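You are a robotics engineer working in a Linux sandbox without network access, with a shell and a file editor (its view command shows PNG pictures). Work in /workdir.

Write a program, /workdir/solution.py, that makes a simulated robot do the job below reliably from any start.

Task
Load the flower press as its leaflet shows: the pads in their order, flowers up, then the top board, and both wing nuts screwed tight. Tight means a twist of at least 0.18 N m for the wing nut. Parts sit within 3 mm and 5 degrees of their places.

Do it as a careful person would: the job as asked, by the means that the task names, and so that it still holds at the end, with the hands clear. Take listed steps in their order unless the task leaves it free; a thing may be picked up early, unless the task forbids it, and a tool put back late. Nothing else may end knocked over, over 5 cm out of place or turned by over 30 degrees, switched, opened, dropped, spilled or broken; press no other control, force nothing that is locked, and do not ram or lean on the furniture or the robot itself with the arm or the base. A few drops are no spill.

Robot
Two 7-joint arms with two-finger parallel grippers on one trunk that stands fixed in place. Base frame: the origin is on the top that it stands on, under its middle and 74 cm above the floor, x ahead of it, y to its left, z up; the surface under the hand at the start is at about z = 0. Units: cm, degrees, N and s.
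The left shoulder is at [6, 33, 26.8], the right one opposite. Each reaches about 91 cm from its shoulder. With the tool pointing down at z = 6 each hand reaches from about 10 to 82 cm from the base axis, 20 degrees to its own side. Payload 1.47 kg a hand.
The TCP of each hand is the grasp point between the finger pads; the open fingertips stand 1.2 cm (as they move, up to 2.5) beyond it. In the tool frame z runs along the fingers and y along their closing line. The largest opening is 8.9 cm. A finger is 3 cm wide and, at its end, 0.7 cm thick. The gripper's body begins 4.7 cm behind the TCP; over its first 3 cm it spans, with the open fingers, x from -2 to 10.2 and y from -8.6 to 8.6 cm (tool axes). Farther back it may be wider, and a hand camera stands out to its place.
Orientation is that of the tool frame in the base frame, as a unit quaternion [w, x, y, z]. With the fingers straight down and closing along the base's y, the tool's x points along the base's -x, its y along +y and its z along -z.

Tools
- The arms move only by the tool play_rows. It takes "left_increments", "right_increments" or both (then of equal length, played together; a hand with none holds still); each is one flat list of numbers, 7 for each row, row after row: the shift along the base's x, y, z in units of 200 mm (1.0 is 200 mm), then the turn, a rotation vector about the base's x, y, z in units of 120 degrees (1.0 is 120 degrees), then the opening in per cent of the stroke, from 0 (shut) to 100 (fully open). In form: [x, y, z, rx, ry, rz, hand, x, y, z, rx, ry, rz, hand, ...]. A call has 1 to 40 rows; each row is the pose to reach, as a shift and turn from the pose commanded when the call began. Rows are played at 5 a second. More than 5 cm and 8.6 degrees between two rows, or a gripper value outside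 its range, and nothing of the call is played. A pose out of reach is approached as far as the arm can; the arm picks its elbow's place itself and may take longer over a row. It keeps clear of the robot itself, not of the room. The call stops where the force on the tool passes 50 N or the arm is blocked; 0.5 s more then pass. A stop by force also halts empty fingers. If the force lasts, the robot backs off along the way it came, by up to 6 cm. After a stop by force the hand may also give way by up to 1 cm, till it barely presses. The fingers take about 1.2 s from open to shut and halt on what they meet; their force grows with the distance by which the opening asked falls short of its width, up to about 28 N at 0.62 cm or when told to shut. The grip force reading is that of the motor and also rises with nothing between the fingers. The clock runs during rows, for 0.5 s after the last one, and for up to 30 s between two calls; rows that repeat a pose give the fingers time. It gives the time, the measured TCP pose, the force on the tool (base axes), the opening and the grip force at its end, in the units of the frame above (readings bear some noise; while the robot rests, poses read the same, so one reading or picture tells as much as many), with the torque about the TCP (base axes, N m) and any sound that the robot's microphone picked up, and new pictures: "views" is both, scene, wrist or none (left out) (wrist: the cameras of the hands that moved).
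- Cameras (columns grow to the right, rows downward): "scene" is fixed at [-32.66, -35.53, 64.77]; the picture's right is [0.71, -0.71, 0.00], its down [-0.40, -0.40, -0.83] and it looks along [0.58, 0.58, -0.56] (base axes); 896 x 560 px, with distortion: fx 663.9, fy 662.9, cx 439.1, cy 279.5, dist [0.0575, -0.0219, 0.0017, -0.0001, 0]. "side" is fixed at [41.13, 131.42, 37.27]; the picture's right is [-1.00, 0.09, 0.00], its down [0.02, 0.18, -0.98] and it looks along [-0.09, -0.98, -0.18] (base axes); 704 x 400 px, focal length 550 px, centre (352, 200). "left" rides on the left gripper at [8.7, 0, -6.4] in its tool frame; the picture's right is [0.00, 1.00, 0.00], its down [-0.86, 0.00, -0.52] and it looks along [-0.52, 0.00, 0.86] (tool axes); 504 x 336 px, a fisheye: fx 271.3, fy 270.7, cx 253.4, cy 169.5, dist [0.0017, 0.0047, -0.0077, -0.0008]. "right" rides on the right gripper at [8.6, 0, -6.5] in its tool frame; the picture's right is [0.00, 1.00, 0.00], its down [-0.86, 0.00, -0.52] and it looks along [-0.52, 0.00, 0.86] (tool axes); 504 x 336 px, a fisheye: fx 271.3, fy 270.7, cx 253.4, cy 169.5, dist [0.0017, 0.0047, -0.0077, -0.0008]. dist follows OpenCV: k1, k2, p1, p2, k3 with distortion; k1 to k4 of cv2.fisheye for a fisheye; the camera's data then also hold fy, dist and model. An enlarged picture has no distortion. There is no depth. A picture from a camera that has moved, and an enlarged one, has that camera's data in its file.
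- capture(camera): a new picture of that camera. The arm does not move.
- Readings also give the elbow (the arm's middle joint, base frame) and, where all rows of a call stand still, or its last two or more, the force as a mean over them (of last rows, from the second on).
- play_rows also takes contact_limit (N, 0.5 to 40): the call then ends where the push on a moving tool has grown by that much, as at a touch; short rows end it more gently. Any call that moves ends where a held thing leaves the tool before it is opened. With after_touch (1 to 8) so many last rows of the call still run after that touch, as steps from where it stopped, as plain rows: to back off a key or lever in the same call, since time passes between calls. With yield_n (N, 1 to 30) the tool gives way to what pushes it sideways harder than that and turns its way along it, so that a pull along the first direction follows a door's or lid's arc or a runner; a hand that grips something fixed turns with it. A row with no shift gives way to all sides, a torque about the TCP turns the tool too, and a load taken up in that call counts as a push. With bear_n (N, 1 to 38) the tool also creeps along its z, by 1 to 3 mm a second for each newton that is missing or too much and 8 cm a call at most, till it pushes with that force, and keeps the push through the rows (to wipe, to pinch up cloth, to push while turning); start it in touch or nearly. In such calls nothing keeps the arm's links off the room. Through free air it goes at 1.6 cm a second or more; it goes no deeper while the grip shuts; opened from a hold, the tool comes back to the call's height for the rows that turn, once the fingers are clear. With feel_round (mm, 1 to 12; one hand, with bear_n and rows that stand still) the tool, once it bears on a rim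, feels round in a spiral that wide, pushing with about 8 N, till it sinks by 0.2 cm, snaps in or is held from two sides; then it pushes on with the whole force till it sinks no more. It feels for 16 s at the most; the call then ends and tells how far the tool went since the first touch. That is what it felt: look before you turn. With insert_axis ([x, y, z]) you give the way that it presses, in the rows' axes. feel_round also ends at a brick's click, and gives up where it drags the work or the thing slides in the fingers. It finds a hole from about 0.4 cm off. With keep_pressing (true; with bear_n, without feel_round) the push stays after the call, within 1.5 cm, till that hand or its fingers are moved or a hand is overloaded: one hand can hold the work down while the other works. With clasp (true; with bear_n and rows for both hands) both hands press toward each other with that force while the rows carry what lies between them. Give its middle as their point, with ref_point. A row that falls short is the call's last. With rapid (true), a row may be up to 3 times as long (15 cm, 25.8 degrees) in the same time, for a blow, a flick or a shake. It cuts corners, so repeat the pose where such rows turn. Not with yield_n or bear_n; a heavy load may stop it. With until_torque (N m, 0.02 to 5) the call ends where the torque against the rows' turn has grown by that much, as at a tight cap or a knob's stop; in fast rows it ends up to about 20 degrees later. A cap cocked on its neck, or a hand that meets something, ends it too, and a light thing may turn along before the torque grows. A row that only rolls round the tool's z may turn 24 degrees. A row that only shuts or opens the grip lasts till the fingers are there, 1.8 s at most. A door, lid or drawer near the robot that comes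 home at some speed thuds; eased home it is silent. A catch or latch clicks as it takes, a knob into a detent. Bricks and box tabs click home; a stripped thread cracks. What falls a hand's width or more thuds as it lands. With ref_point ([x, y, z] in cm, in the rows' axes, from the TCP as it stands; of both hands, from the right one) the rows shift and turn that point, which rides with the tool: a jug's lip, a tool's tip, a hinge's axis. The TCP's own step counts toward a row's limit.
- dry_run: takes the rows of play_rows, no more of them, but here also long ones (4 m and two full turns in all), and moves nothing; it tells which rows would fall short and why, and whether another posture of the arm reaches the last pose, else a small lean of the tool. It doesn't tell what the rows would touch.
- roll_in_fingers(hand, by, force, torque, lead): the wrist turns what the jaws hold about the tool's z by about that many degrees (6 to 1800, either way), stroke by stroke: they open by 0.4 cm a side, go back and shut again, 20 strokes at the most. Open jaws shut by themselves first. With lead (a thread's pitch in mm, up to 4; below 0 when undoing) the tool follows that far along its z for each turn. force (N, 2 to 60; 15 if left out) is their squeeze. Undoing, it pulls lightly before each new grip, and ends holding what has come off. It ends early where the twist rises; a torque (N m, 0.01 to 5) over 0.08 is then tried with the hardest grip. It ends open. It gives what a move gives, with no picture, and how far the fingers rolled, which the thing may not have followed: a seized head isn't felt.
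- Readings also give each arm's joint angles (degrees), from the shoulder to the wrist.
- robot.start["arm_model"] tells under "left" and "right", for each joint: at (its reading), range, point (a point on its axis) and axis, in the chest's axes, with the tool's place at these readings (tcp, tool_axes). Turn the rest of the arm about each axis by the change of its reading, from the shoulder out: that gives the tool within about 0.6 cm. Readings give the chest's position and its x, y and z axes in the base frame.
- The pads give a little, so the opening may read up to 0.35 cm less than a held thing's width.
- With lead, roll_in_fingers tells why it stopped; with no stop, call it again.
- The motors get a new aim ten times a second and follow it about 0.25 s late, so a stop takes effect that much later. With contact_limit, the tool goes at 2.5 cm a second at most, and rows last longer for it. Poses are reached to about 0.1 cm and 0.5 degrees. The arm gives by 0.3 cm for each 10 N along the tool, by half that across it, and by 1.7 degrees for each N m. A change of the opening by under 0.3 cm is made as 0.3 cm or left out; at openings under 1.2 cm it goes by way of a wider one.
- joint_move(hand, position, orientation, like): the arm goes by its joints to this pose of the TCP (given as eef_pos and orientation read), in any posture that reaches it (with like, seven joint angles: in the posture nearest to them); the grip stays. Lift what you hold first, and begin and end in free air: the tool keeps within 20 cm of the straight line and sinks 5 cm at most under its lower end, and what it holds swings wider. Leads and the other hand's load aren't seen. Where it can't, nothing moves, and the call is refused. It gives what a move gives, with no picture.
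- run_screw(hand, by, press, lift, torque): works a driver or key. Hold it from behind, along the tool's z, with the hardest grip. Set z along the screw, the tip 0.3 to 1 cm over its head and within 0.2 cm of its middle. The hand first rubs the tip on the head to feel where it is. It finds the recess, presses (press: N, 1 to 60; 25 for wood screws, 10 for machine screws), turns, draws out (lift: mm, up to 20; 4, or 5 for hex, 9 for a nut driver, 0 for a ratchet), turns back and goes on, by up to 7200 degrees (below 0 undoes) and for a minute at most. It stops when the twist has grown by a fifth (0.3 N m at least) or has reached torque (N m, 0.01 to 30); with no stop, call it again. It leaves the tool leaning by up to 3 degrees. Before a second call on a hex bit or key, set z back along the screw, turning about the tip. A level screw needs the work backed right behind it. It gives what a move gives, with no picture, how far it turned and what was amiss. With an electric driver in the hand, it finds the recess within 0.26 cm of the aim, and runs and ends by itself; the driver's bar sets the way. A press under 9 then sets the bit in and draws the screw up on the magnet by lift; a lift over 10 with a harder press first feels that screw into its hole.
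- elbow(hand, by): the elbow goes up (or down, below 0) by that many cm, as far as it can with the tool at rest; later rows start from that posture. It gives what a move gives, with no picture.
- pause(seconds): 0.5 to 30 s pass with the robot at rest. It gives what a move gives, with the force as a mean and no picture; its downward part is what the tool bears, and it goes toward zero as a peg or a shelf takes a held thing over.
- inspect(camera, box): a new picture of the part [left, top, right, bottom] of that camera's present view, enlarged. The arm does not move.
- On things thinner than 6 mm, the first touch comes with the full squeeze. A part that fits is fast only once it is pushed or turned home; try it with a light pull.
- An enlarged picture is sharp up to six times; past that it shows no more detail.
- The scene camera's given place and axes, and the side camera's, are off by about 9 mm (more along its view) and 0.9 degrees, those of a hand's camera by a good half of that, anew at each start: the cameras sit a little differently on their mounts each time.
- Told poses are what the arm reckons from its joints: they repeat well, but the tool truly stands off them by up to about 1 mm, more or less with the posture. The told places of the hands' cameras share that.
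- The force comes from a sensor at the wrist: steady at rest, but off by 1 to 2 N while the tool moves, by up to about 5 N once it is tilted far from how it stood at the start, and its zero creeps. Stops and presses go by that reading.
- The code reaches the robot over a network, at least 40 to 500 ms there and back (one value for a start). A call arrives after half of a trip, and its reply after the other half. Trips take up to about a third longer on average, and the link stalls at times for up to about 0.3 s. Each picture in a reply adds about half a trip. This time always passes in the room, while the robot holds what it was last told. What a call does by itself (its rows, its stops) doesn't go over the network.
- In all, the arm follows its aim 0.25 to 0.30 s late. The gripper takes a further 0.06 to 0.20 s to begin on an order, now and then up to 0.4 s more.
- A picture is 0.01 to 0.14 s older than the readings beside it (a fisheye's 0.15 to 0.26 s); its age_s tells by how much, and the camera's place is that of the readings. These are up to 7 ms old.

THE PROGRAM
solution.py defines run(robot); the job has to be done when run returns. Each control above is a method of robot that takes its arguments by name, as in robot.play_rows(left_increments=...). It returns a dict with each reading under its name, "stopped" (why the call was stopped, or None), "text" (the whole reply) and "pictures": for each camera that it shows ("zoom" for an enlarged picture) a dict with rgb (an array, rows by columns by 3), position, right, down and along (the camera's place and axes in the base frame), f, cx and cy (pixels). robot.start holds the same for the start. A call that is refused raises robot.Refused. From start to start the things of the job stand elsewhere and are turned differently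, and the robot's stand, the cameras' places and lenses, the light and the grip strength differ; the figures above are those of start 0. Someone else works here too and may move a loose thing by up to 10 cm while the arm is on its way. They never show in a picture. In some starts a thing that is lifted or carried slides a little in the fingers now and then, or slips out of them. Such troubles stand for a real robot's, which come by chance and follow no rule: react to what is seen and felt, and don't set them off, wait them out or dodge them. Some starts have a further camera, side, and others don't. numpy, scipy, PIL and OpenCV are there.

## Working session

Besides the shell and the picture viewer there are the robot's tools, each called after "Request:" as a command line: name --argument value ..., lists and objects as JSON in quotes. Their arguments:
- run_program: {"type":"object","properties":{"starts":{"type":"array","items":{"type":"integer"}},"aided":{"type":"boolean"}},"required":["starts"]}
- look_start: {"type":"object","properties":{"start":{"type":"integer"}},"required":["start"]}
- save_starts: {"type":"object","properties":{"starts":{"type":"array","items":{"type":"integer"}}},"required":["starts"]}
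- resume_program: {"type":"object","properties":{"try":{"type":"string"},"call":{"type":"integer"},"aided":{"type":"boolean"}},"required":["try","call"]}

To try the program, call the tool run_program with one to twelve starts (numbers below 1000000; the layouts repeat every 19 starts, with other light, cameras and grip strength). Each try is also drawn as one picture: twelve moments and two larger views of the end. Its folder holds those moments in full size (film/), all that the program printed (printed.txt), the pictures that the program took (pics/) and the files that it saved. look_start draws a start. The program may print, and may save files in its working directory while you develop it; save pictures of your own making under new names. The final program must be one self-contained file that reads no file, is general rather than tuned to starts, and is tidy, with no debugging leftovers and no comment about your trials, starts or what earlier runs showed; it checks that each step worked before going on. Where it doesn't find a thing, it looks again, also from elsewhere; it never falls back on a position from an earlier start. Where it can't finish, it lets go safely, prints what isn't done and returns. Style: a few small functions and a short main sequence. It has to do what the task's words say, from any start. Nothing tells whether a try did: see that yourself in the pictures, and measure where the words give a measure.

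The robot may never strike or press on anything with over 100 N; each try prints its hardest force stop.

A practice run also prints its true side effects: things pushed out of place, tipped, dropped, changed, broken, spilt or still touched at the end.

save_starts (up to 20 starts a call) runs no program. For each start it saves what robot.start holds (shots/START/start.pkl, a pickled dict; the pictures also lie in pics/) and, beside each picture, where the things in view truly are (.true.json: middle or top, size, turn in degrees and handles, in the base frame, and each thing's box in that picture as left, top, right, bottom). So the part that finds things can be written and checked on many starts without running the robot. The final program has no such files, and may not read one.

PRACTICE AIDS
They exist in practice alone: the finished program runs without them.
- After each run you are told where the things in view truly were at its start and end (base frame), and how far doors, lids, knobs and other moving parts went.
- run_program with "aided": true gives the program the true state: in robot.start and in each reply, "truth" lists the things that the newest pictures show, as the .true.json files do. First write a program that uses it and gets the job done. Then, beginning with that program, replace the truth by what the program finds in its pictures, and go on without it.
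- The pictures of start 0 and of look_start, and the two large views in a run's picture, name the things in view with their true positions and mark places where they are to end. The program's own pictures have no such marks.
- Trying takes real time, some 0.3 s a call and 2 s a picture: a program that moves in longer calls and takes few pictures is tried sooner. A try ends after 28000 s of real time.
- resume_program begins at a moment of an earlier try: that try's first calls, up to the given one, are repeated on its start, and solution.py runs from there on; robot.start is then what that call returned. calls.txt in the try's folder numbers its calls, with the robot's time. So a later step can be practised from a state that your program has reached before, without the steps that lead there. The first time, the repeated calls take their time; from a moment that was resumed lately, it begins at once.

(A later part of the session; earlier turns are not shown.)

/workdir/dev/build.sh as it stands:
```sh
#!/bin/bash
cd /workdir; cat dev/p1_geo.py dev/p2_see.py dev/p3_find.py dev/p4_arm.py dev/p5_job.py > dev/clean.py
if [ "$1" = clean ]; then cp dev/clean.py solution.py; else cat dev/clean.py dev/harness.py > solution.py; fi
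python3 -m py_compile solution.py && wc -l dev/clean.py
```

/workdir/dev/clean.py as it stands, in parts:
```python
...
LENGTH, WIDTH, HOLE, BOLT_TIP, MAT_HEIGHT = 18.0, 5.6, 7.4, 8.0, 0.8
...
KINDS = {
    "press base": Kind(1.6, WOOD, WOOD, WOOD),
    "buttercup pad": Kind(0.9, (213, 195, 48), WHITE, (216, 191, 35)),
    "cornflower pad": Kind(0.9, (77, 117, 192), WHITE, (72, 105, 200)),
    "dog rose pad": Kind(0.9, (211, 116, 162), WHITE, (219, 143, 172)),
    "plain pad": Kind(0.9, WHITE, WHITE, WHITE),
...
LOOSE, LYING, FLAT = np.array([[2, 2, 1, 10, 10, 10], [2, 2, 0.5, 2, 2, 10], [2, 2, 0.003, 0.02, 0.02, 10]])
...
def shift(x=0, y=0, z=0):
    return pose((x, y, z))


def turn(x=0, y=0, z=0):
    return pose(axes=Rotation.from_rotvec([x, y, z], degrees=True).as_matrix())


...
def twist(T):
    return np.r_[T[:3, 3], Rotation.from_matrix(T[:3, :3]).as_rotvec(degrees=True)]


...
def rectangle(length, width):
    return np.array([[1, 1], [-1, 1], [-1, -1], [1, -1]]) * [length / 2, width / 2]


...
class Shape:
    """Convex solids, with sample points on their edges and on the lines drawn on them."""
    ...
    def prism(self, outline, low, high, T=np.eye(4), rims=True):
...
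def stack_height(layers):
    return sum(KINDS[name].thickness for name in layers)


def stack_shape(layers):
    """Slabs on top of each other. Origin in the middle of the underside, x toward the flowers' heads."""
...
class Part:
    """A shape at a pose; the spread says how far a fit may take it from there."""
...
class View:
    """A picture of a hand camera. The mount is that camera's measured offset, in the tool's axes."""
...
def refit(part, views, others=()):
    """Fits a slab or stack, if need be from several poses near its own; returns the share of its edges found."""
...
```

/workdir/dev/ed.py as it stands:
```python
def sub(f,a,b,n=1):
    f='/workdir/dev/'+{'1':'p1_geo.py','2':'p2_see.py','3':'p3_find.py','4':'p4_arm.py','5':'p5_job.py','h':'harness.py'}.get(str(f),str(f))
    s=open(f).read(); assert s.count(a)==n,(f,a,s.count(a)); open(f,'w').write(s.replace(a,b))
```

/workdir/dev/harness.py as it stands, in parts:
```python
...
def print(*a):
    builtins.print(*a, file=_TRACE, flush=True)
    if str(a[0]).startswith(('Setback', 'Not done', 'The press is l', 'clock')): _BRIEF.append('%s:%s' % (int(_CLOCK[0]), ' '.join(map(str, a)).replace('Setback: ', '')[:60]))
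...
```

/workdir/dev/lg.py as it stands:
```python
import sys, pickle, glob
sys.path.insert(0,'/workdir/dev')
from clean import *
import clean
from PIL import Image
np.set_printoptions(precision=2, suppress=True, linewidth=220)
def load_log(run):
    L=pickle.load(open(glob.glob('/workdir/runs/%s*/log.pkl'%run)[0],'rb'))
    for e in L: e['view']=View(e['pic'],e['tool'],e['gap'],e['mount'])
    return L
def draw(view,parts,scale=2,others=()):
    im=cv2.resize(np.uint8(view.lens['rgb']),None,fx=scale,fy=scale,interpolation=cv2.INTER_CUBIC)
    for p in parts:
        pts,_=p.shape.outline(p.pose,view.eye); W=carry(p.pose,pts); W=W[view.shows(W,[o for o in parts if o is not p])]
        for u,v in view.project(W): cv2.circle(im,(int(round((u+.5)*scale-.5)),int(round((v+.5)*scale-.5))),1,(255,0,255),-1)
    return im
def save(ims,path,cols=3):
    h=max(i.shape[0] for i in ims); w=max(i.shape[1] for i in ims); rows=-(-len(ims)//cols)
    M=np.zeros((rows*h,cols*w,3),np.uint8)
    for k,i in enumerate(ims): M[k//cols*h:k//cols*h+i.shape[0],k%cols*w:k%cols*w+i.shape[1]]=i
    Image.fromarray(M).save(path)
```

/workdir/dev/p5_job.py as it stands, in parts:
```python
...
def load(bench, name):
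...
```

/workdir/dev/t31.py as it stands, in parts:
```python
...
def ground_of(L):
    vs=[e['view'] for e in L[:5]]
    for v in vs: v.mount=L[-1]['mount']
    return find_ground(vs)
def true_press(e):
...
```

View /workdir/v/a.png

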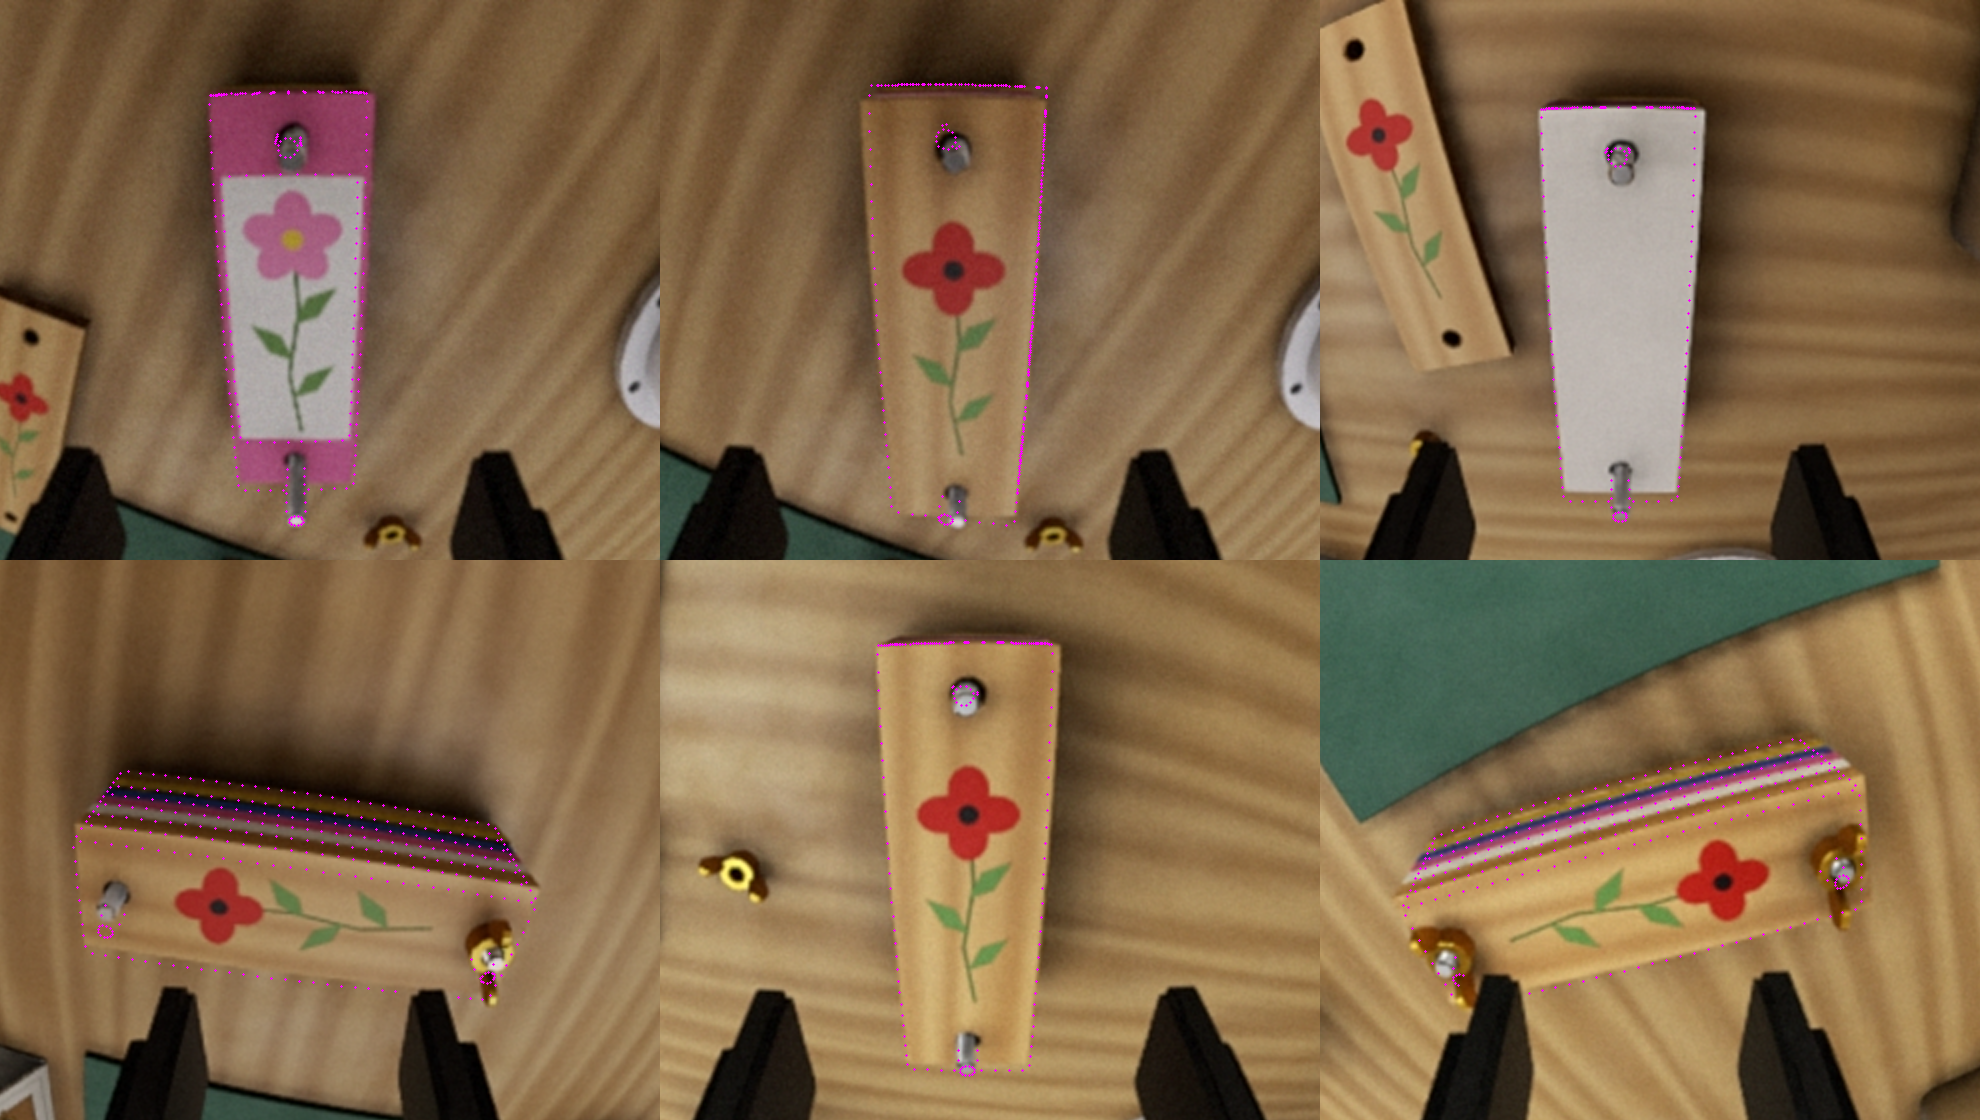

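```bash
cd /workdir/dev && python3 - <<'EOF'
from ed import sub
sub(1,'''        first, second = (((eye - points) * normal).sum(1) > 0 for normal in (face, other))
        shown = (first != second) | (first & (sharp[:, 0] > 0))
''','''        slants = ((eye - points) * [face, other]).sum(2) / norm(eye - points, axis=1)
        shown = np.where(sharp[:, 0], slants.max(0) > 0.25, slants.prod(0) < 0)
''')
sub(1,'''    shape, top = Shape(0.6), 0
    for name in layers:
        shape.prism(rectangle(LENGTH, WIDTH), top, top + KINDS[name].thickness)
        top += KINDS[name].thickness
''','''    top = stack_height(layers)
    shape = Shape(0.6).prism(rectangle(LENGTH, WIDTH), 0, top)
''')
EOF
./build.sh; cat > t33.py <<'EOF'
from t31 import *
import os
if not os.path.exists('/workdir/dev/presscases.pkl'):
    C=[]
    for s in (19,26,34,24,21,23):
        L=load_log('011_start%d'%s); g=ground_of(L); last=None
        for i,e in enumerate(L):
            if 'check_press' in e['tag']:
                layers,T=true_press(e)
                if (s,len(layers),i>100) not in [(c[0],len(c[2]),c[1]>100) for c in C] or i%3==0: C.append((s,i,layers,T,[e],g))
            if e['tag']=='look<survey' and L[i-1]['tag']!='look<survey' and i:
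                es=[x for x in L[i:i+5] if x['tag']=='look<survey']; r=[true_press(x) for x in es]; r=[x for x in r if x[0]]
                layers,T=max(r,key=lambda x:len(x[0]))
                if (s,len(layers),True) not in [(c[0],len(c[2]),len(c[4])>1) for c in C]: C.append((s,i,layers,T,es,g))
    for c in C:
        for e in c[4]: e.pop('view',None)
    pickle.dump(C,open('/workdir/dev/presscases.pkl','wb'))
C=pickle.load(open('/workdir/dev/presscases.pkl','rb'))
def views(c): return [View(e['pic'],e['tool'],e['gap'],e['mount']) for e in c[4]]
if __name__=='__main__':
    rng=np.random.default_rng(0)
    for c in C:
        s,i,layers,T,es,g=c; V=views(c); out=[]
        for spread,d in ((FLAT,0),(FLAT,.5),(LOOSE,0)):
            a=rng.uniform(0,7); p=Part('press',stack_shape(layers),T@shift(d*np.cos(a),d*np.sin(a))@turn(z=4*d),spread); sh=refit(p,V); w=twist(inv(T)@p.pose)
            out.append('%.2f xy %.2f z %.2f t %.1f y %.1f'%(sh,norm(w[:2]),w[2],norm(w[3:5]),w[5]))
        print(s,i,len(layers),len(V),' | '.join(out))
EOF
python3 t33.py
```

```text
1111 dev/clean.py
19 8 1 5 0.78 xy 0.02 z -0.00 t 0.0 y -0.3 | 0.79 xy 0.02 z -0.00 t 0.0 y -0.3 | 0.80 xy 0.06 z -0.14 t 0.3 y -0.3
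19 17 2 1 0.84 xy 0.06 z 0.00 t 0.0 y 0.2 | 0.85 xy 0.06 z 0.00 t 0.0 y 0.2 | 0.93 xy 0.01 z 0.06 t 1.1 y 0.0
19 20 3 1 0.84 xy 0.03 z 0.00 t 0.0 y 0.2 | 0.84 xy 0.03 z 0.00 t 0.0 y 0.2 | 0.91 xy 0.10 z 0.11 t 1.7 y -0.0
19 21 3 5 0.71 xy 0.09 z 0.00 t 0.0 y 0.2 | 0.70 xy 0.09 z 0.00 t 0.0 y 0.2 | 0.70 xy 0.13 z 0.05 t 0.9 y 0.3
19 35 4 1 0.80 xy 0.05 z 0.00 t 0.0 y 0.1 | 0.80 xy 0.05 z 0.00 t 0.0 y 0.1 | 0.86 xy 0.08 z 0.01 t 1.8 y 0.1
19 36 4 5 0.67 xy 0.01 z -0.00 t 0.0 y -0.1 | 0.67 xy 0.02 z -0.00 t 0.0 y -0.1 | 0.68 xy 0.08 z -0.06 t 0.5 y 0.0
19 54 5 1 0.84 xy 0.03 z 0.00 t 0.0 y 0.1 | 0.84 xy 0.03 z 0.00 t 0.0 y 0.1 | 0.89 xy 0.11 z 0.01 t 1.6 y 0.2
19 55 5 5 0.75 xy 0.09 z 0.00 t 0.0 y 0.2 | 0.76 xy 0.09 z 0.00 t 0.0 y 0.1 | 0.73 xy 0.22 z 0.22 t 0.3 y 0.2
19 93 6 1 0.68 xy 0.09 z -0.00 t 0.0 y -0.2 | 0.72 xy 0.02 z -0.00 t 0.0 y -0.1 | 0.83 xy 0.31 z -0.10 t 2.9 y 0.0
19 94 6 5 0.73 xy 0.07 z -0.00 t 0.0 y 0.2 | 0.38 xy 0.35 z -0.00 t 0.0 y 3.0 | 0.74 xy 0.06 z -0.12 t 0.1 y 0.3
19 120 6 1 0.73 xy 0.19 z -0.00 t 0.0 y -0.3 | 0.73 xy 0.19 z -0.00 t 0.0 y -0.3 | 0.82 xy 0.51 z -0.07 t 2.8 y 0.0
19 156 6 1 0.90 xy 0.14 z -0.00 t 0.0 y -0.2 | 0.70 xy 0.43 z -0.00 t 0.0 y -0.0 | 0.90 xy 0.23 z -0.10 t 0.6 y 0.0
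19 252 6 1 0.96 xy 0.22 z -0.00 t 0.0 y -0.3 | 0.69 xy 0.38 z -0.00 t 0.0 y -0.4 | 0.97 xy 0.29 z 0.01 t 1.0 y -0.4
19 270 6 1 0.91 xy 0.25 z -0.00 t 0.0 y -0.2 | 0.90 xy 0.25 z -0.00 t 0.0 y -0.2 | 0.90 xy 0.28 z -0.01 t 0.3 y -0.2
26 8 1 5 0.86 xy 0.16 z -0.00 t 0.0 y 0.2 | 0.86 xy 0.16 z -0.00 t 0.0 y 0.1 | 0.86 xy 0.11 z -0.11 t 0.3 y 0.1
26 17 2 1 0.84 xy 0.22 z -0.00 t 0.0 y -0.3 | 0.84 xy 0.22 z -0.00 t 0.0 y -0.3 | 0.90 xy 0.26 z 0.02 t 1.4 y -0.3
26 20 3 1 0.86 xy 0.20 z -0.00 t 0.0 y -0.3 | 0.85 xy 0.20 z -0.00 t 0.0 y -0.3 | 0.93 xy 0.29 z 0.05 t 1.7 y -0.4
26 22 3 5 0.69 xy 0.25 z 0.00 t 0.0 y -0.2 | 0.68 xy 0.25 z 0.00 t 0.0 y -0.2 | 0.70 xy 0.33 z 0.08 t 1.0 y -0.2
26 31 4 1 0.82 xy 0.16 z -0.00 t 0.0 y -0.2 | 0.82 xy 0.16 z -0.00 t 0.0 y -0.2 | 0.88 xy 0.29 z 0.03 t 1.9 y -0.3
26 32 4 5 0.69 xy 0.25 z 0.00 t 0.0 y 0.1 | 0.69 xy 0.24 z 0.00 t 0.0 y 0.0 | 0.70 xy 0.38 z 0.03 t 1.8 y 0.1
26 41 5 1 0.88 xy 0.24 z -0.00 t 0.0 y 0.1 | 0.88 xy 0.24 z -0.00 t 0.0 y 0.1 | 0.90 xy 0.37 z -0.03 t 2.0 y 0.1
26 42 5 5 0.76 xy 0.28 z 0.00 t 0.0 y 0.5 | 0.76 xy 0.28 z 0.00 t 0.0 y 0.5 | 0.77 xy 0.43 z -0.01 t 2.0 y 0.7
26 55 6 1 0.77 xy 0.14 z -0.00 t 0.0 y -0.1 | 0.59 xy 0.35 z -0.00 t 0.0 y 0.1 | 0.85 xy 0.47 z -0.11 t 3.3 y 0.1
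26 56 6 5 0.73 xy 0.20 z -0.00 t 0.0 y 0.5 | 0.42 xy 0.21 z -0.00 t 0.0 y 2.9 | 0.74 xy 0.14 z -0.06 t 0.5 y 0.5
26 164 6 1 0.71 xy 0.16 z -0.00 t 0.0 y -0.0 | 0.71 xy 0.16 z -0.00 t 0.0 y -0.0 | 0.87 xy 0.29 z -0.15 t 0.7 y 0.0
34 7 1 5 0.74 xy 0.22 z -0.00 t 0.0 y -0.5 | 0.74 xy 0.22 z -0.00 t 0.0 y -0.5 | 0.73 xy 0.22 z -0.09 t 0.3 y -0.4
34 21 2 1 0.87 xy 0.17 z 0.00 t 0.0 y 0.1 | 0.87 xy 0.17 z 0.00 t 0.0 y 0.1 | 0.88 xy 0.21 z 0.05 t 1.0 y 0.0
34 24 3 1 0.89 xy 0.16 z 0.00 t 0.0 y 0.1 | 0.89 xy 0.16 z 0.00 t 0.0 y 0.1 | 0.91 xy 0.23 z 0.10 t 1.1 y 0.1
34 27 4 1 0.90 xy 0.23 z 0.00 t 0.0 y -0.1 | 0.91 xy 0.23 z 0.00 t 0.0 y -0.1 | 0.90 xy 0.29 z 0.06 t 1.1 y -0.2
34 28 4 5 0.67 xy 0.35 z -0.00 t 0.0 y -0.0 | 0.67 xy 0.35 z -0.00 t 0.0 y -0.0 | 0.69 xy 0.32 z 0.03 t 1.6 y -0.1
34 37 5 1 0.86 xy 0.23 z 0.00 t 0.0 y -0.2 | 0.86 xy 0.23 z 0.00 t 0.0 y -0.2 | 0.88 xy 0.30 z 0.03 t 1.1 y -0.2
34 38 5 5 0.64 xy 0.33 z -0.00 t 0.0 y 0.1 | 0.65 xy 0.33 z -0.00 t 0.0 y 0.2 | 0.76 xy 1.04 z -0.16 t 12.3 y -0.3
34 47 6 1 0.83 xy 0.20 z -0.00 t 0.0 y -0.5 | 0.79 xy 0.43 z -0.00 t 0.0 y -0.4 | 0.82 xy 0.17 z -0.06 t 0.5 y -0.5
34 48 6 4 0.74 xy 0.33 z -0.00 t 0.0 y -0.3 | 0.53 xy 0.47 z -0.00 t 0.0 y -0.4 | 0.73 xy 0.29 z -0.07 t 0.7 y -0.4
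24 8 1 5 0.86 xy 0.09 z -0.00 t 0.0 y -0.1 | 0.86 xy 0.09 z -0.00 t 0.0 y -0.1 | 0.85 xy 0.10 z -0.02 t 0.4 y -0.1
24 17 2 1 0.88 xy 0.12 z 0.00 t 0.0 y -0.2 | 0.88 xy 0.12 z 0.00 t 0.0 y -0.3 | 0.89 xy 0.14 z 0.05 t 0.1 y -0.2
24 19 2 5 0.79 xy 0.17 z 0.00 t 0.0 y -0.2 | 0.79 xy 0.18 z 0.00 t 0.0 y -0.2 | 0.77 xy 0.19 z 0.04 t 0.9 y -0.0
24 28 3 1 0.96 xy 0.11 z 0.00 t 0.0 y -0.4 | 0.96 xy 0.11 z 0.00 t 0.0 y -0.4 | 0.98 xy 0.15 z 0.07 t 0.6 y -0.4
24 29 3 5 0.76 xy 0.16 z 0.00 t 0.0 y -0.4 | 0.52 xy 0.64 z 0.00 t 0.0 y -0.4 | 0.79 xy 0.17 z 0.06 t 0.3 y -0.3
24 52 4 1 0.89 xy 0.08 z 0.00 t 0.0 y -0.3 | 0.89 xy 0.08 z 0.00 t 0.0 y -0.3 | 0.91 xy 0.12 z 0.05 t 0.6 y -0.3
24 56 5 1 0.84 xy 0.12 z -0.00 t 0.0 y 0.2 | 0.84 xy 0.12 z -0.00 t 0.0 y 0.2 | 0.90 xy 0.26 z 0.02 t 2.2 y 0.3
24 57 5 5 0.82 xy 0.10 z 0.00 t 0.0 y 0.3 | 0.81 xy 0.10 z 0.00 t 0.0 y 0.3 | 0.81 xy 0.08 z 0.07 t 0.4 y 0.2
24 73 6 1 0.93 xy 0.02 z -0.00 t 0.0 y 0.1 | 0.93 xy 0.02 z -0.00 t 0.0 y 0.1 | 0.91 xy 0.09 z -0.09 t 0.6 y 0.2
24 74 6 5 0.84 xy 0.06 z -0.00 t 0.0 y 0.2 | 0.84 xy 0.06 z -0.00 t 0.0 y 0.2 | 0.85 xy 0.08 z -0.06 t 0.2 y 0.3
24 90 6 1 0.77 xy 0.14 z -0.00 t 0.0 y -0.2 | 0.42 xy 0.25 z -0.00 t 0.0 y 3.2 | 0.86 xy 0.23 z 0.01 t 0.8 y -0.2
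24 102 6 1 0.60 xy 0.08 z -0.00 t 0.0 y -0.0 | 0.60 xy 0.08 z -0.00 t 0.0 y -0.0 | 0.82 xy 0.23 z -0.11 t 1.5 y 0.3
24 120 6 1 0.92 xy 0.14 z -0.00 t 0.0 y 0.4 | 0.92 xy 0.14 z -0.00 t 0.0 y 0.4 | 0.91 xy 0.18 z 0.01 t 0.7 y 0.5
21 8 1 5 0.82 xy 0.09 z -0.00 t 0.0 y -0.2 | 0.82 xy 0.09 z -0.00 t 0.0 y -0.2 | 0.82 xy 0.16 z -0.10 t 0.6 y -0.3
21 17 2 1 0.91 xy 0.20 z 0.00 t 0.0 y -0.3 | 0.90 xy 0.20 z 0.00 t 0.0 y -0.3 | 0.95 xy 0.22 z 0.14 t 0.7 y -0.3
21 20 3 1 0.83 xy 0.06 z 0.00 t 0.0 y -0.3 | 0.83 xy 0.06 z 0.00 t 0.0 y -0.3 | 0.92 xy 0.10 z 0.22 t 1.4 y -0.4
21 23 4 1 0.89 xy 0.05 z 0.00 t 0.0 y -0.4 | 0.89 xy 0.05 z 0.00 t 0.0 y -0.4 | 0.92 xy 0.06 z 0.09 t 0.7 y -0.3
21 26 5 1 0.84 xy 0.08 z 0.00 t 0.0 y -0.4 | 0.84 xy 0.08 z 0.00 t 0.0 y -0.4 | 0.87 xy 0.07 z 0.09 t 0.7 y -0.4
21 27 5 5 0.61 xy 0.13 z -0.00 t 0.0 y -0.4 | 0.61 xy 0.27 z 0.00 t 0.0 y -0.4 | 0.75 xy 0.87 z -0.33 t 9.0 y -0.2
21 36 6 1 0.85 xy 0.08 z -0.00 t 0.0 y -0.4 | 0.86 xy 0.08 z -0.00 t 0.0 y -0.4 | 0.84 xy 0.09 z -0.07 t 0.4 y -0.4
21 37 6 5 0.80 xy 0.14 z -0.00 t 0.0 y -0.2 | 0.75 xy 0.09 z 0.00 t 0.0 y 0.8 | 0.77 xy 0.22 z 0.07 t 2.2 y -1.1
21 57 6 1 0.83 xy 0.04 z -0.00 t 0.0 y 0.0 | 0.47 xy 0.17 z -0.00 t 0.0 y 1.9 | 0.83 xy 0.05 z -0.07 t 0.5 y -0.2
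21 101 6 1 0.83 xy 0.03 z -0.00 t 0.0 y 0.1 | 0.84 xy 0.03 z -0.00 t 0.0 y 0.1 | 0.87 xy 0.04 z -0.04 t 0.4 y 0.0
21 120 6 1 0.85 xy 0.07 z -0.00 t 0.0 y -0.3 | 0.43 xy 0.24 z 0.00 t 0.0 y 1.5 | 0.84 xy 0.11 z -0.04 t 0.4 y -0.4
21 150 6 1 0.85 xy 0.03 z -0.00 t 0.0 y -0.2 | 0.85 xy 0.03 z -0.00 t 0.0 y -0.2 | 0.83 xy 0.03 z -0.04 t 0.5 y -0.4
23 8 1 5 0.81 xy 0.13 z -0.00 t 0.0 y -0.4 | 0.80 xy 0.13 z -0.00 t 0.0 y -0.4 | 0.80 xy 0.14 z -0.01 t 0.5 y -0.4
23 40 2 1 0.92 xy 0.13 z 0.00 t 0.0 y -0.4 | 0.93 xy 0.13 z 0.00 t 0.0 y -0.4 | 0.93 xy 0.10 z 0.07 t 0.4 y -0.4
23 43 3 1 0.91 xy 0.13 z 0.00 t 0.0 y -0.4 | 0.90 xy 0.13 z 0.00 t 0.0 y -0.4 | 0.93 xy 0.10 z 0.11 t 0.2 y -0.4
23 46 4 1 0.88 xy 0.22 z 0.00 t 0.0 y -0.6 | 0.89 xy 0.23 z 0.00 t 0.0 y -0.6 | 0.93 xy 0.31 z 0.10 t 1.2 y -0.6
23 49 5 1 0.77 xy 0.22 z 0.00 t 0.0 y -0.1 | 0.77 xy 0.22 z 0.00 t 0.0 y -0.1 | 0.91 xy 0.31 z 0.11 t 1.9 y -0.2
23 50 5 4 0.86 xy 0.17 z 0.00 t 0.0 y 0.0 | 0.86 xy 0.17 z 0.00 t 0.0 y 0.0 | 0.85 xy 0.20 z 0.02 t 0.5 y -0.0
23 60 6 1 0.83 xy 0.15 z 0.00 t 0.0 y -0.4 | 0.79 xy 0.24 z -0.00 t 0.0 y -0.4 | 0.83 xy 0.43 z 0.03 t 2.6 y -0.4
23 61 6 5 0.80 xy 0.13 z -0.00 t 0.0 y -0.1 | 0.81 xy 0.13 z -0.00 t 0.0 y -0.1 | 0.82 xy 0.21 z -0.03 t 0.8 y -0.2
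23 81 6 1 0.58 xy 0.08 z 0.00 t 0.0 y -0.0 | 0.46 xy 0.25 z 0.00 t 0.0 y 2.3 | 0.72 xy 0.15 z 0.14 t 1.5 y 0.0
23 93 6 1 0.60 xy 0.13 z 0.00 t 0.0 y -0.5 | 0.40 xy 0.31 z -0.00 t 0.0 y 2.0 | 0.71 xy 0.37 z -0.26 t 1.2 y -0.3
23 103 6 1 0.74 xy 0.14 z 0.00 t 0.0 y 0.1 | 0.76 xy 0.14 z 0.00 t 0.0 y 0.1 | 0.69 xy 0.92 z -0.03 t 9.2 y 0.6
```

```bash
cd /workdir && grep -n -B14 -A12 "fingers missed the dog" runs/011_start26/trace.txt | cut -c1-210; echo ======; grep -n -B7 -A3 -E "met something over the butter|force on the tool passed" runs/011_start23/trace.txt | cut -c1-260 | head -60
```

```text
122-   . 175.5 l move<rise<release<load [ 34.35 -23.72  14.06] yaw -31 lean 0 F [0.2 0.2 0.6] Mz 0.00 gap 7.45 J [61 36  4 80 -2 63 33]  
123-   . 176.6 l travel<look_at<check_press<load [ 36.04 -24.74  17.02] yaw -31 lean 0 F [0.3 0.6 0.4] Mz 0.00 gap 7.45 J [62 40  1 70  0 70 32]  
124-   . 177.6 pic 20 look<look_at<check_press<load
125-177.6 appraise_press [0.1s] 3 0.68 press [ 34.28 -23.64   4.  ] y-31 t0 F err [ 0.08  0.16 -0.  ] y-0.3 t0
126-177.6 load [0.6s] ==> True {'name': 'cornflower pad'}
127-177.6 plan [0.2s] dog rose pad left grasp [ 0.    0.    2.28 -0.    0.    0.  ] w5.6 goal [ 34.28 -23.64   3.4 ] y-31 t0
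128-   . 179.3 l grip<pick<load [ 36.04 -24.73  17.02] yaw -31 lean 0 F [0.1 0.3 0.3] Mz 0.00 gap 7.05 J [62 39  1 70  0 70 32]  
129-   . 181.3 l travel<travel<pick<load [34.9  -3.69 15.58] yaw -15 lean 1 F [-0.1  0.4  0.3] Mz 0.00 gap 7.05 J [ 56   5  -4 124  -1  52  38]  
130-   . 182.8 l travel<travel<pick<load [33.75 17.32 14.05] yaw 0 lean 2 F [-0.1  0.   0.3] Mz 0.01 gap 7.05 J [ 30 -22   0 154  -2  48  32]  
131-   . 183.9 pic 21 look<look_again<pick<load
132-183.9 look_again [0.1s] dog ro [33.81 17.37  1.25] y-0 t0 F err [ 0.11 -0.03 -0.05] y-0.1 t0
133-   . 187.8 l feel<pick<load [33.8  17.4   6.07] yaw -0 lean 0 F [-0.1  0.3 -0.2] Mz 0.02 gap 7.05 J [ 30  -9   0 159   0  30  30]  
134-   . 189.6 l feel<pick<load [33.82 17.37  3.07] yaw -0 lean 0 F [0.3 0.1 0.5] Mz 0.01 gap 7.05 J [ 29  -3   0 160   0  23  30]  
135-   . 191.6 l grip<pick<load [33.82 17.36  3.23] yaw -0 lean 0 F [-1.  -1.8  3.7] Mz 0.00 gap 0.00 J [ 30  -3   0 160   0  23  29]  
136:Setback: the fingers missed the dog rose pad
137-   . 193.4 l grip<release<let_go [33.78 17.37  3.27] yaw -0 lean 0 F [-0.4 -0.1  2.1] Mz 0.01 gap 2.96 J [ 29  -3   0 160   0  23  29]  
138-   . 195.0 l move<rise<release<let_go [33.73 17.38 14.02] yaw -0 lean 0 F [0.  0.2 0.1] Mz 0.00 gap 2.99 J [ 29 -23   0 155   0  48  29]  
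139-   . 195.7 r grip<release<let_go [ 51.52 -33.02  49.74] yaw 0 lean 10 F [-0.1 -0.4 -0.1] Mz 0.01 gap 8.87 J [ 6 -5 -5 80  0 95  0]  
140-   . 197.3 l travel<travel<survey [29.94 30.04 19.97] yaw 4 lean 12 F [0.2 0.5 0.2] Mz -0.01 gap 2.99 J [  4 -61   0 168   5  62   6]  
141-   . 198.9 l travel<travel<survey [26.3  42.58 26.08] yaw 6 lean 24 F [0.  0.2 0.7] Mz 0.01 gap 2.99 J [-38 -79   0 168  13  71 -34]  
142-   . 199.9 pic 22 look<survey
143-   . 202.5 l travel<survey [23.59 21.16 26.  ] yaw -16 lean 26 F [0.7 0.5 0.7] Mz -0.02 gap 2.99 J [ 47 -87   1 170 -12  74  32]  
144-   . 203.5 pic 23 look<survey
145-   . 205.3 l travel<travel<survey [22.97  5.84 25.99] yaw 1 lean 20 F [0.2 0.2 0.5] Mz 0.00 gap 2.99 J [ 67 -39   3 149 -19  63  78]  
146-   . 206.8 l travel<travel<survey [22.33 -9.36 25.94] yaw 18 lean 22 F [-0.3  0.2  0.5] Mz 0.01 gap 2.99 J [ 77  -3   2 116 -24  71 106]  
147-   . 207.9 pic 24 look<survey
148-   . 211.9 l travel<survey [29.5  -3.56 26.01] yaw 260 lean 17 F [ 1.   0.9 -0.2] Mz -0.05 gap 2.99 J [ 52 -16   0 132  15  54 -56]  
======
82-   . 117.8 l move<rise<pick<load [23.83 -1.25 13.93] yaw 226 lean 0 F [-0.1  0.2 -0.1] Mz 0.00 gap 2.49 J [ 63  -9  -1 142   0  47 -71]  
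83-   . 119.5 l grip<pick<load [23.79 -1.24 13.98] yaw 226 lean 0 F [-0.3  0.1  0. ] Mz 0.00 gap 7.05 J [ 63  -9  -1 142   0  47 -71]  
84-   . 122.3 l travel<pick<load [38.12 19.01 14.01] yaw 1 lean 0 F [-0.1  0.2  0.4] Mz 0.00 gap 7.05 J [ 26 -16  -2 149  -1  47  25]  
85-   . 123.4 pic 15 look<look_again<pick<load
86-123.4 look_again [0.1s] butter [38.14 19.    1.25] y0 t0 F err [-0.06 -0.1  -0.05] y0.3 t0
87-   . 127.6 l feel<pick<load [38.16 19.01  6.06] yaw 0 lean 0 F [-0.3  0.   0.3] Mz 0.00 gap 7.05 J [ 25  -3  -2 153   0  30  24]  
88-   . 129.7 l feel<pick<load [38.15 19.01  3.52] yaw 1 lean 0 F [-0.7  0.2  2. ] Mz 0.02 gap 7.08 J [ 25   1  -2 154   0  25  25] row 6 (left hand): the force on the tool changed by as much as w 
89:Setback: the hand met something over the buttercup pad
90-   . 131.0 l grip<release<let_go [38.15 19.01  3.52] yaw 1 lean 0 F [-0.1 -0.1  0.4] Mz 0.00 gap 8.88 J [ 25   1  -2 154   0  25  25]  
91-   . 132.7 l move<rise<release<let_go [38.09 19.04 13.98] yaw 1 lean 0 F [-0.4  0.1  0.2] Mz -0.01 gap 8.88 J [ 25 -16  -1 149  -1  47  25]  
92-   . 133.6 r grip<release<let_go [ 51.52 -32.96  49.78] yaw 0 lean 10 F [ 0.1 -0.5  0.2] Mz 0.03 gap 8.88 J [10 -5 -9 80 -1 95  0]  
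--
123-   . 171.2 l move<rise<pick<load [23.2   0.25 13.99] yaw 184 lean 0 F [-0.1  0.   0.2] Mz 0.00 gap 8.88 J [  59  -12    3  145    1   47 -115]  
124-   . 172.5 l grip<pick<load [23.2   0.25 13.98] yaw 184 lean 0 F [-0.1 -0.1  0.2] Mz 0.00 gap 6.96 J [  59  -12    3  145    1   47 -115]  
125-   . 176.1 l travel<pick<load [32.67 21.27 14.  ] yaw -1 lean 0 F [0. 0. 0.] Mz 0.00 gap 6.96 J [ 23 -29   2 159   0  50  23]  
126-   . 177.2 pic 23 look<look_again<pick<load
127-177.2 look_again [0.1s] butter [32.73 21.26  1.25] y-1 t0 F err [-0.07 -0.14 -0.05] y0.4 t0
128-   . 181.4 l feel<pick<load [32.75 21.27  6.32] yaw -1 lean 0 F [-0.4  0.1  0.3] Mz 0.01 gap 6.96 J [ 22 -15   2 164   1  31  22]  
129-   . 183.6 l feel<pick<load [32.71 21.26  3.57] yaw -1 lean 0 F [-0.2 -0.2  1.6] Mz -0.01 gap 6.96 J [ 22  -8   2 165   1  24  23] row 6 (left hand): the force on the tool changed by as much as w 
130:   . 186.1 l grip<pick<load [32.86 21.16  4.16] yaw -1 lean 0 F [-0.2  0.   0.4] Mz 0.00 gap 0.00 J [ 22 -10   2 165   0  25  23] row 1 (left hand): the force on the tool passed its limit at 50  
131:Setback: stopped in row 1 (left hand): the force on the tool passed its limit at 50 N (the readings are from after the stop); the commanded pose is now the measured one
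132-   . 187.6 l grip<release<let_go [32.89 21.12  4.22] yaw -1 lean 0 F [-0.2  0.   0.2] Mz 0.00 gap 3.00 J [ 22 -10   2 165   0  25  23]  
133-   . 189.1 l move<rise<release<let_go [32.85 21.13 14.11] yaw -1 lean 0 F [-0.1  0.1 -0.1] Mz 0.01 gap 3.00 J [ 22 -29   2 159   1  50  22]  
134-   . 190.0 r grip<release<let_go [ 51.52 -32.96  49.78] yaw 0 lean 10 F [ 0.2 -0.5  0.2] Mz 0.03 gap 8.88 J [10 -5 -9 80 -1 95  0]  
```

```bash
cd /workdir && grep -v "^   \." runs/011_start23/trace.txt | cut -c1-170 | sed -n '22,62p'; echo =====;  grep -v "^   \." runs/011_start26/trace.txt | cut -c1-170 | sed -n '34,50p'
```

```text
      press [ 29.68 -10.46   4.  ] y14 t0 F err [-0.12 -0.06 -0.  ] y-0.4 t0
      top bo [38.22 10.03  1.4 ] y0 t0 err [-0.08 -0.07 -0.  ] y0.4 t0
      plain  [38.   37.04  1.24] y0 t2 err [-0.1  -0.06 -0.06] y0.4 t0
      butter [38.15 19.04  1.25] y0 t0 err [-0.05 -0.06 -0.05] y0.4 t0
      cornfl [37.96 46.09  1.23] y0 t1 err [-0.14 -0.01 -0.07] y0.3 t0
      dog ro [38.1  28.05  1.2 ] y0 t0 err [-0.1  -0.05 -0.1 ] y0.4 t0
      wing n [24.92  6.55  1.93] y179 t2 err [-0.08  0.05  0.03] y-0.9 t0
      wing n [25.21  0.12  1.13] y73 t2 err [-0.09  0.02  0.03] y0.5 t0
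116.2 set_out_base [0.0s] ==> True {}
116.2 plan [0.2s] buttercup pad left grasp [ 0.    0.    2.28 -0.    0.    0.  ] w5.6 goal [ 29.68 -10.46   1.6 ] y14 t0
123.4 look_again [0.1s] butter [38.14 19.    1.25] y0 t0 F err [-0.06 -0.1  -0.05] y0.3 t0
Setback: the hand met something over the buttercup pad
156.6 appraise_press [0.2s] 1 0.80 press [ 29.67 -10.47   4.  ] y14 t0 F err [-0.13 -0.07 -0.  ] y-0.5 t0
166.2 find_nut [0.2s] [25.   6.2  1.3] -> wing n [25.    6.54  1.92] y-0 t1 err [0.   0.04 0.02] y-0.4 t0
169.8 find_nut [0.2s] [25.2  0.4  1.3] -> wing n [25.28  0.1   1.12] y73 t1 err [-0.02  0.    0.02] y1.0 t0
169.8 survey [7.2s] mount [-0.28 -0.18  0.25 -0.57 -0.1   0.12] layers 1
      press [ 29.67 -10.47   4.  ] y14 t0 F err [-0.13 -0.07 -0.  ] y-0.5 t0
      top bo [38.2  10.03  1.42] y0 t0 err [-0.1  -0.07  0.02] y0.5 t0
      plain  [37.99 37.01  1.28] y0 t1 err [-0.11 -0.09 -0.02] y0.3 t0
      cornfl [37.96 46.07  1.2 ] y0 t0 err [-0.14 -0.03 -0.1 ] y0.2 t0
      butter [32.71 21.32  1.3 ] y-1 t0 err [-0.09 -0.08 -0.  ] y0.5 t0
      dog ro [38.07 28.03  1.24] y0 t1 err [-0.13 -0.07 -0.06] y0.4 t0
      wing n [25.    6.54  1.92] y-0 t1 err [0.   0.04 0.02] y-0.4 t0
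      wing n [25.28  0.1   1.12] y73 t1 err [-0.02  0.    0.02] y1.0 t0
169.8 plan [0.1s] buttercup pad left grasp [ 0.    0.    2.56 -0.    0.    0.  ] w5.6 goal [ 29.67 -10.47   1.6 ] y14 t0
177.2 look_again [0.1s] butter [32.73 21.26  1.25] y-1 t0 F err [-0.07 -0.14 -0.05] y0.4 t0
Setback: stopped in row 1 (left hand): the force on the tool passed its limit at 50 N (the readings are from after the stop); the commanded pose is now the measured one
214.5 appraise_press [0.2s] 1 0.76 press [ 29.7  -10.45   4.  ] y14 t0 F err [-0.1  -0.05 -0.  ] y-0.4 t0
224.1 find_nut [0.2s] [25.   6.2  1.3] -> wing n [24.93  6.56  1.93] y179 t2 err [-0.07  0.06  0.03] y-0.9 t0
227.7 find_nut [0.2s] [25.4  0.4  1.3] -> wing n [25.21  0.1   1.13] y73 t2 err [-0.09  0.    0.03] y0.6 t0
227.7 survey [7.0s] mount [-0.28 -0.18  0.25 -0.57 -0.1   0.12] layers 1
      press [ 29.7  -10.45   4.  ] y14 t0 F err [-0.1  -0.05 -0.  ] y-0.4 t0
      top bo [38.22 10.03  1.4 ] y0 t0 err [-0.08 -0.07  0.  ] y0.3 t0
      plain  [38.   37.03  1.29] y0 t2 err [-0.1  -0.07 -0.01] y0.4 t0
      cornfl [37.95 46.04  1.28] y0 t0 err [-0.15 -0.06 -0.02] y0.3 t0
      butter [33.04 21.88  1.29] y0 t1 err [-0.06 -0.02 -0.01] y0.0 t0
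      dog ro [38.09 28.09  1.26] y0 t0 err [-0.11 -0.11 -0.04] y0.4 t0
      wing n [24.93  6.56  1.93] y179 t2 err [-0.07  0.06  0.03] y-0.9 t0
      wing n [25.21  0.1   1.13] y73 t2 err [-0.09  0.    0.03] y0.6 t0
227.7 plan [0.1s] buttercup pad none
227.7 plan [0.2s] buttercup pad right grasp [ -4.71  -0.     2.55 -31.26  -0.   177.27] w5.6 goal [ 34. -24.   0.] y-180 t0
=====
144.3 load [0.6s] ==> True {'name': 'buttercup pad'}
144.3 plan [0.2s] cornflower pad left grasp [ 0.    0.    2.28 -0.    0.    0.  ] w5.6 goal [ 34.29 -23.72   2.5 ] y-31 t0
151.6 look_again [0.1s] cornfl [34.08 37.5   1.21] y-0 t0 err [ 0.08 -0.   -0.09] y-0.1 t0
172.9 thread_slab [0.1s] True grip [ 0.1   0.03  2.28 -0.59 -0.17  0.2 ] press press [ 34.3  -23.69   4.  ] y-31 t0 F err [ 0.1   0.11 -0.  ] y-0.2 t0
177.6 appraise_press [0.1s] 3 0.68 press [ 34.28 -23.64   4.  ] y-31 t0 F err [ 0.08  0.16 -0.  ] y-0.3 t0
177.6 load [0.6s] ==> True {'name': 'cornflower pad'}
177.6 plan [0.2s] dog rose pad left grasp [ 0.    0.    2.28 -0.    0.    0.  ] w5.6 goal [ 34.28 -23.64   3.4 ] y-31 t0
183.9 look_again [0.1s] dog ro [33.81 17.37  1.25] y-0 t0 F err [ 0.11 -0.03 -0.05] y-0.1 t0
Setback: the fingers missed the dog rose pad
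216.8 appraise_press [1.5s] 3 0.59 press [ 34.43 -23.7    4.  ] y-31 t0 F err [0.23 0.1  0.  ] y-0.2 t0
232.7 find_nut [1.1s] [12.2 -5.4  1.3] -> wing n [11.56 -5.77  0.81] y-74 t126 err [-0.04 -0.07  0.01] y-0.9 t124
236.8 find_nut [0.2s] [ 17.4 -11.4   1.3] -> wing n [ 17.08 -11.54   1.14] y127 t2 err [ 0.08 -0.04  0.04] y-0.6 t0
236.8 survey [10.9s] mount [ 0.32 -0.33  0.17 -0.12  0.   -0.03] layers 3
      press [ 34.43 -23.7    4.  ] y-31 t0 F err [0.23 0.1  0.  ] y-0.2 t0
      top bo [31.5  -8.02  1.2 ] y147 t4 err [ 0.1   0.08 -0.  ] y-0.1 t4
      plain  [33.82 26.39  1.24] y-0 t1 err [ 0.12 -0.01 -0.06] y-0.1 t0
      dog ro [28.78 10.26  1.22] y-1 t1 err [ 0.08 -0.04 -0.08] y-0.4 t0
```

```bash
cd /workdir/dev && cat > t34.py <<'EOF'
from lg import *
ims=[]
for s,idx in ((23,(15,17,23,25)),(26,(21,23))):
    L=load_log('011_start%d'%s)
    for i in idx:
        e=L[i]; print(s,i,e['clock'],[(t['name'][:6],t['centre'],t['yaw'],t['tilt']) for t in e['truth'] if 'pad' in t['name'] or 'nut' in t['name']]); ims.append(draw(e['view'],[],1))
save(ims,'/workdir/v/a.png',3)
EOF
python3 t34.py
```

```text
23 15 123.4 [('butter', [38.2, 19.1, 1.3], 0.0, 0), ('cornfl', [38.1, 46.1, 1.3], 0.0, 0), ('dog ro', [38.2, 28.1, 1.3], 0.0, 0), ('plain ', [38.1, 37.1, 1.3], 0.0, 0), ('wing n', [25.0, 6.5, 1.9], 0.0, 0), ('wing n', [25.3, 0.1, 1.1], -108.0, 0)]
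23 17 141.9 [('butter', [32.8, 21.4, 1.3], -1.0, 0), ('cornfl', [38.1, 46.1, 1.3], 0.0, 0), ('dog ro', [38.2, 28.1, 1.3], 0.0, 0), ('plain ', [38.1, 37.1, 1.3], 0.0, 0), ('wing n', [25.0, 6.5, 1.9], 0.0, 0), ('wing n', [25.3, 0.1, 1.1], -108.0, 0)]
23 23 177.2 [('butter', [32.8, 21.4, 1.3], -1.0, 0), ('cornfl', [38.1, 46.1, 1.3], 0.0, 0), ('dog ro', [38.2, 28.1, 1.3], 0.0, 0), ('plain ', [38.1, 37.1, 1.3], 0.0, 0), ('wing n', [25.0, 6.5, 1.9], 0.0, 0), ('wing n', [25.3, 0.1, 1.1], -108.0, 0)]
23 25 200.3 [('butter', [33.1, 21.9, 1.3], 0.0, 0), ('cornfl', [38.1, 46.1, 1.3], 0.0, 0), ('dog ro', [38.2, 28.2, 1.3], 0.0, 0), ('plain ', [38.1, 37.1, 1.3], 0.0, 0), ('wing n', [25.0, 6.5, 1.9], 0.0, 0), ('wing n', [25.3, 0.1, 1.1], -108.0, 0)]
26 21 183.9 [('butter', [34.3, -23.7, 2.1], -31.0, 0), ('cornfl', [34.3, -23.7, 3.0], -31.0, 0), ('dog ro', [33.7, 17.4, 1.3], 0.0, 0), ('plain ', [33.7, 26.4, 1.3], 0.0, 0), ('wing n', [11.6, -5.7, 0.8], 107.0, 124), ('wing n', [17.0, -11.5, 1.1], -52.0, 0)]
26 23 203.5 [('butter', [34.3, -23.7, 2.1], -31.0, 0), ('cornfl', [34.3, -23.7, 3.0], -31.0, 0), ('dog ro', [28.7, 10.3, 1.3], -1.0, 0), ('plain ', [33.7, 26.4, 1.3], 0.0, 0), ('wing n', [11.6, -5.7, 0.8], 107.0, 124), ('wing n', [17.0, -11.5, 1.1], -52.0, 0)]
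```

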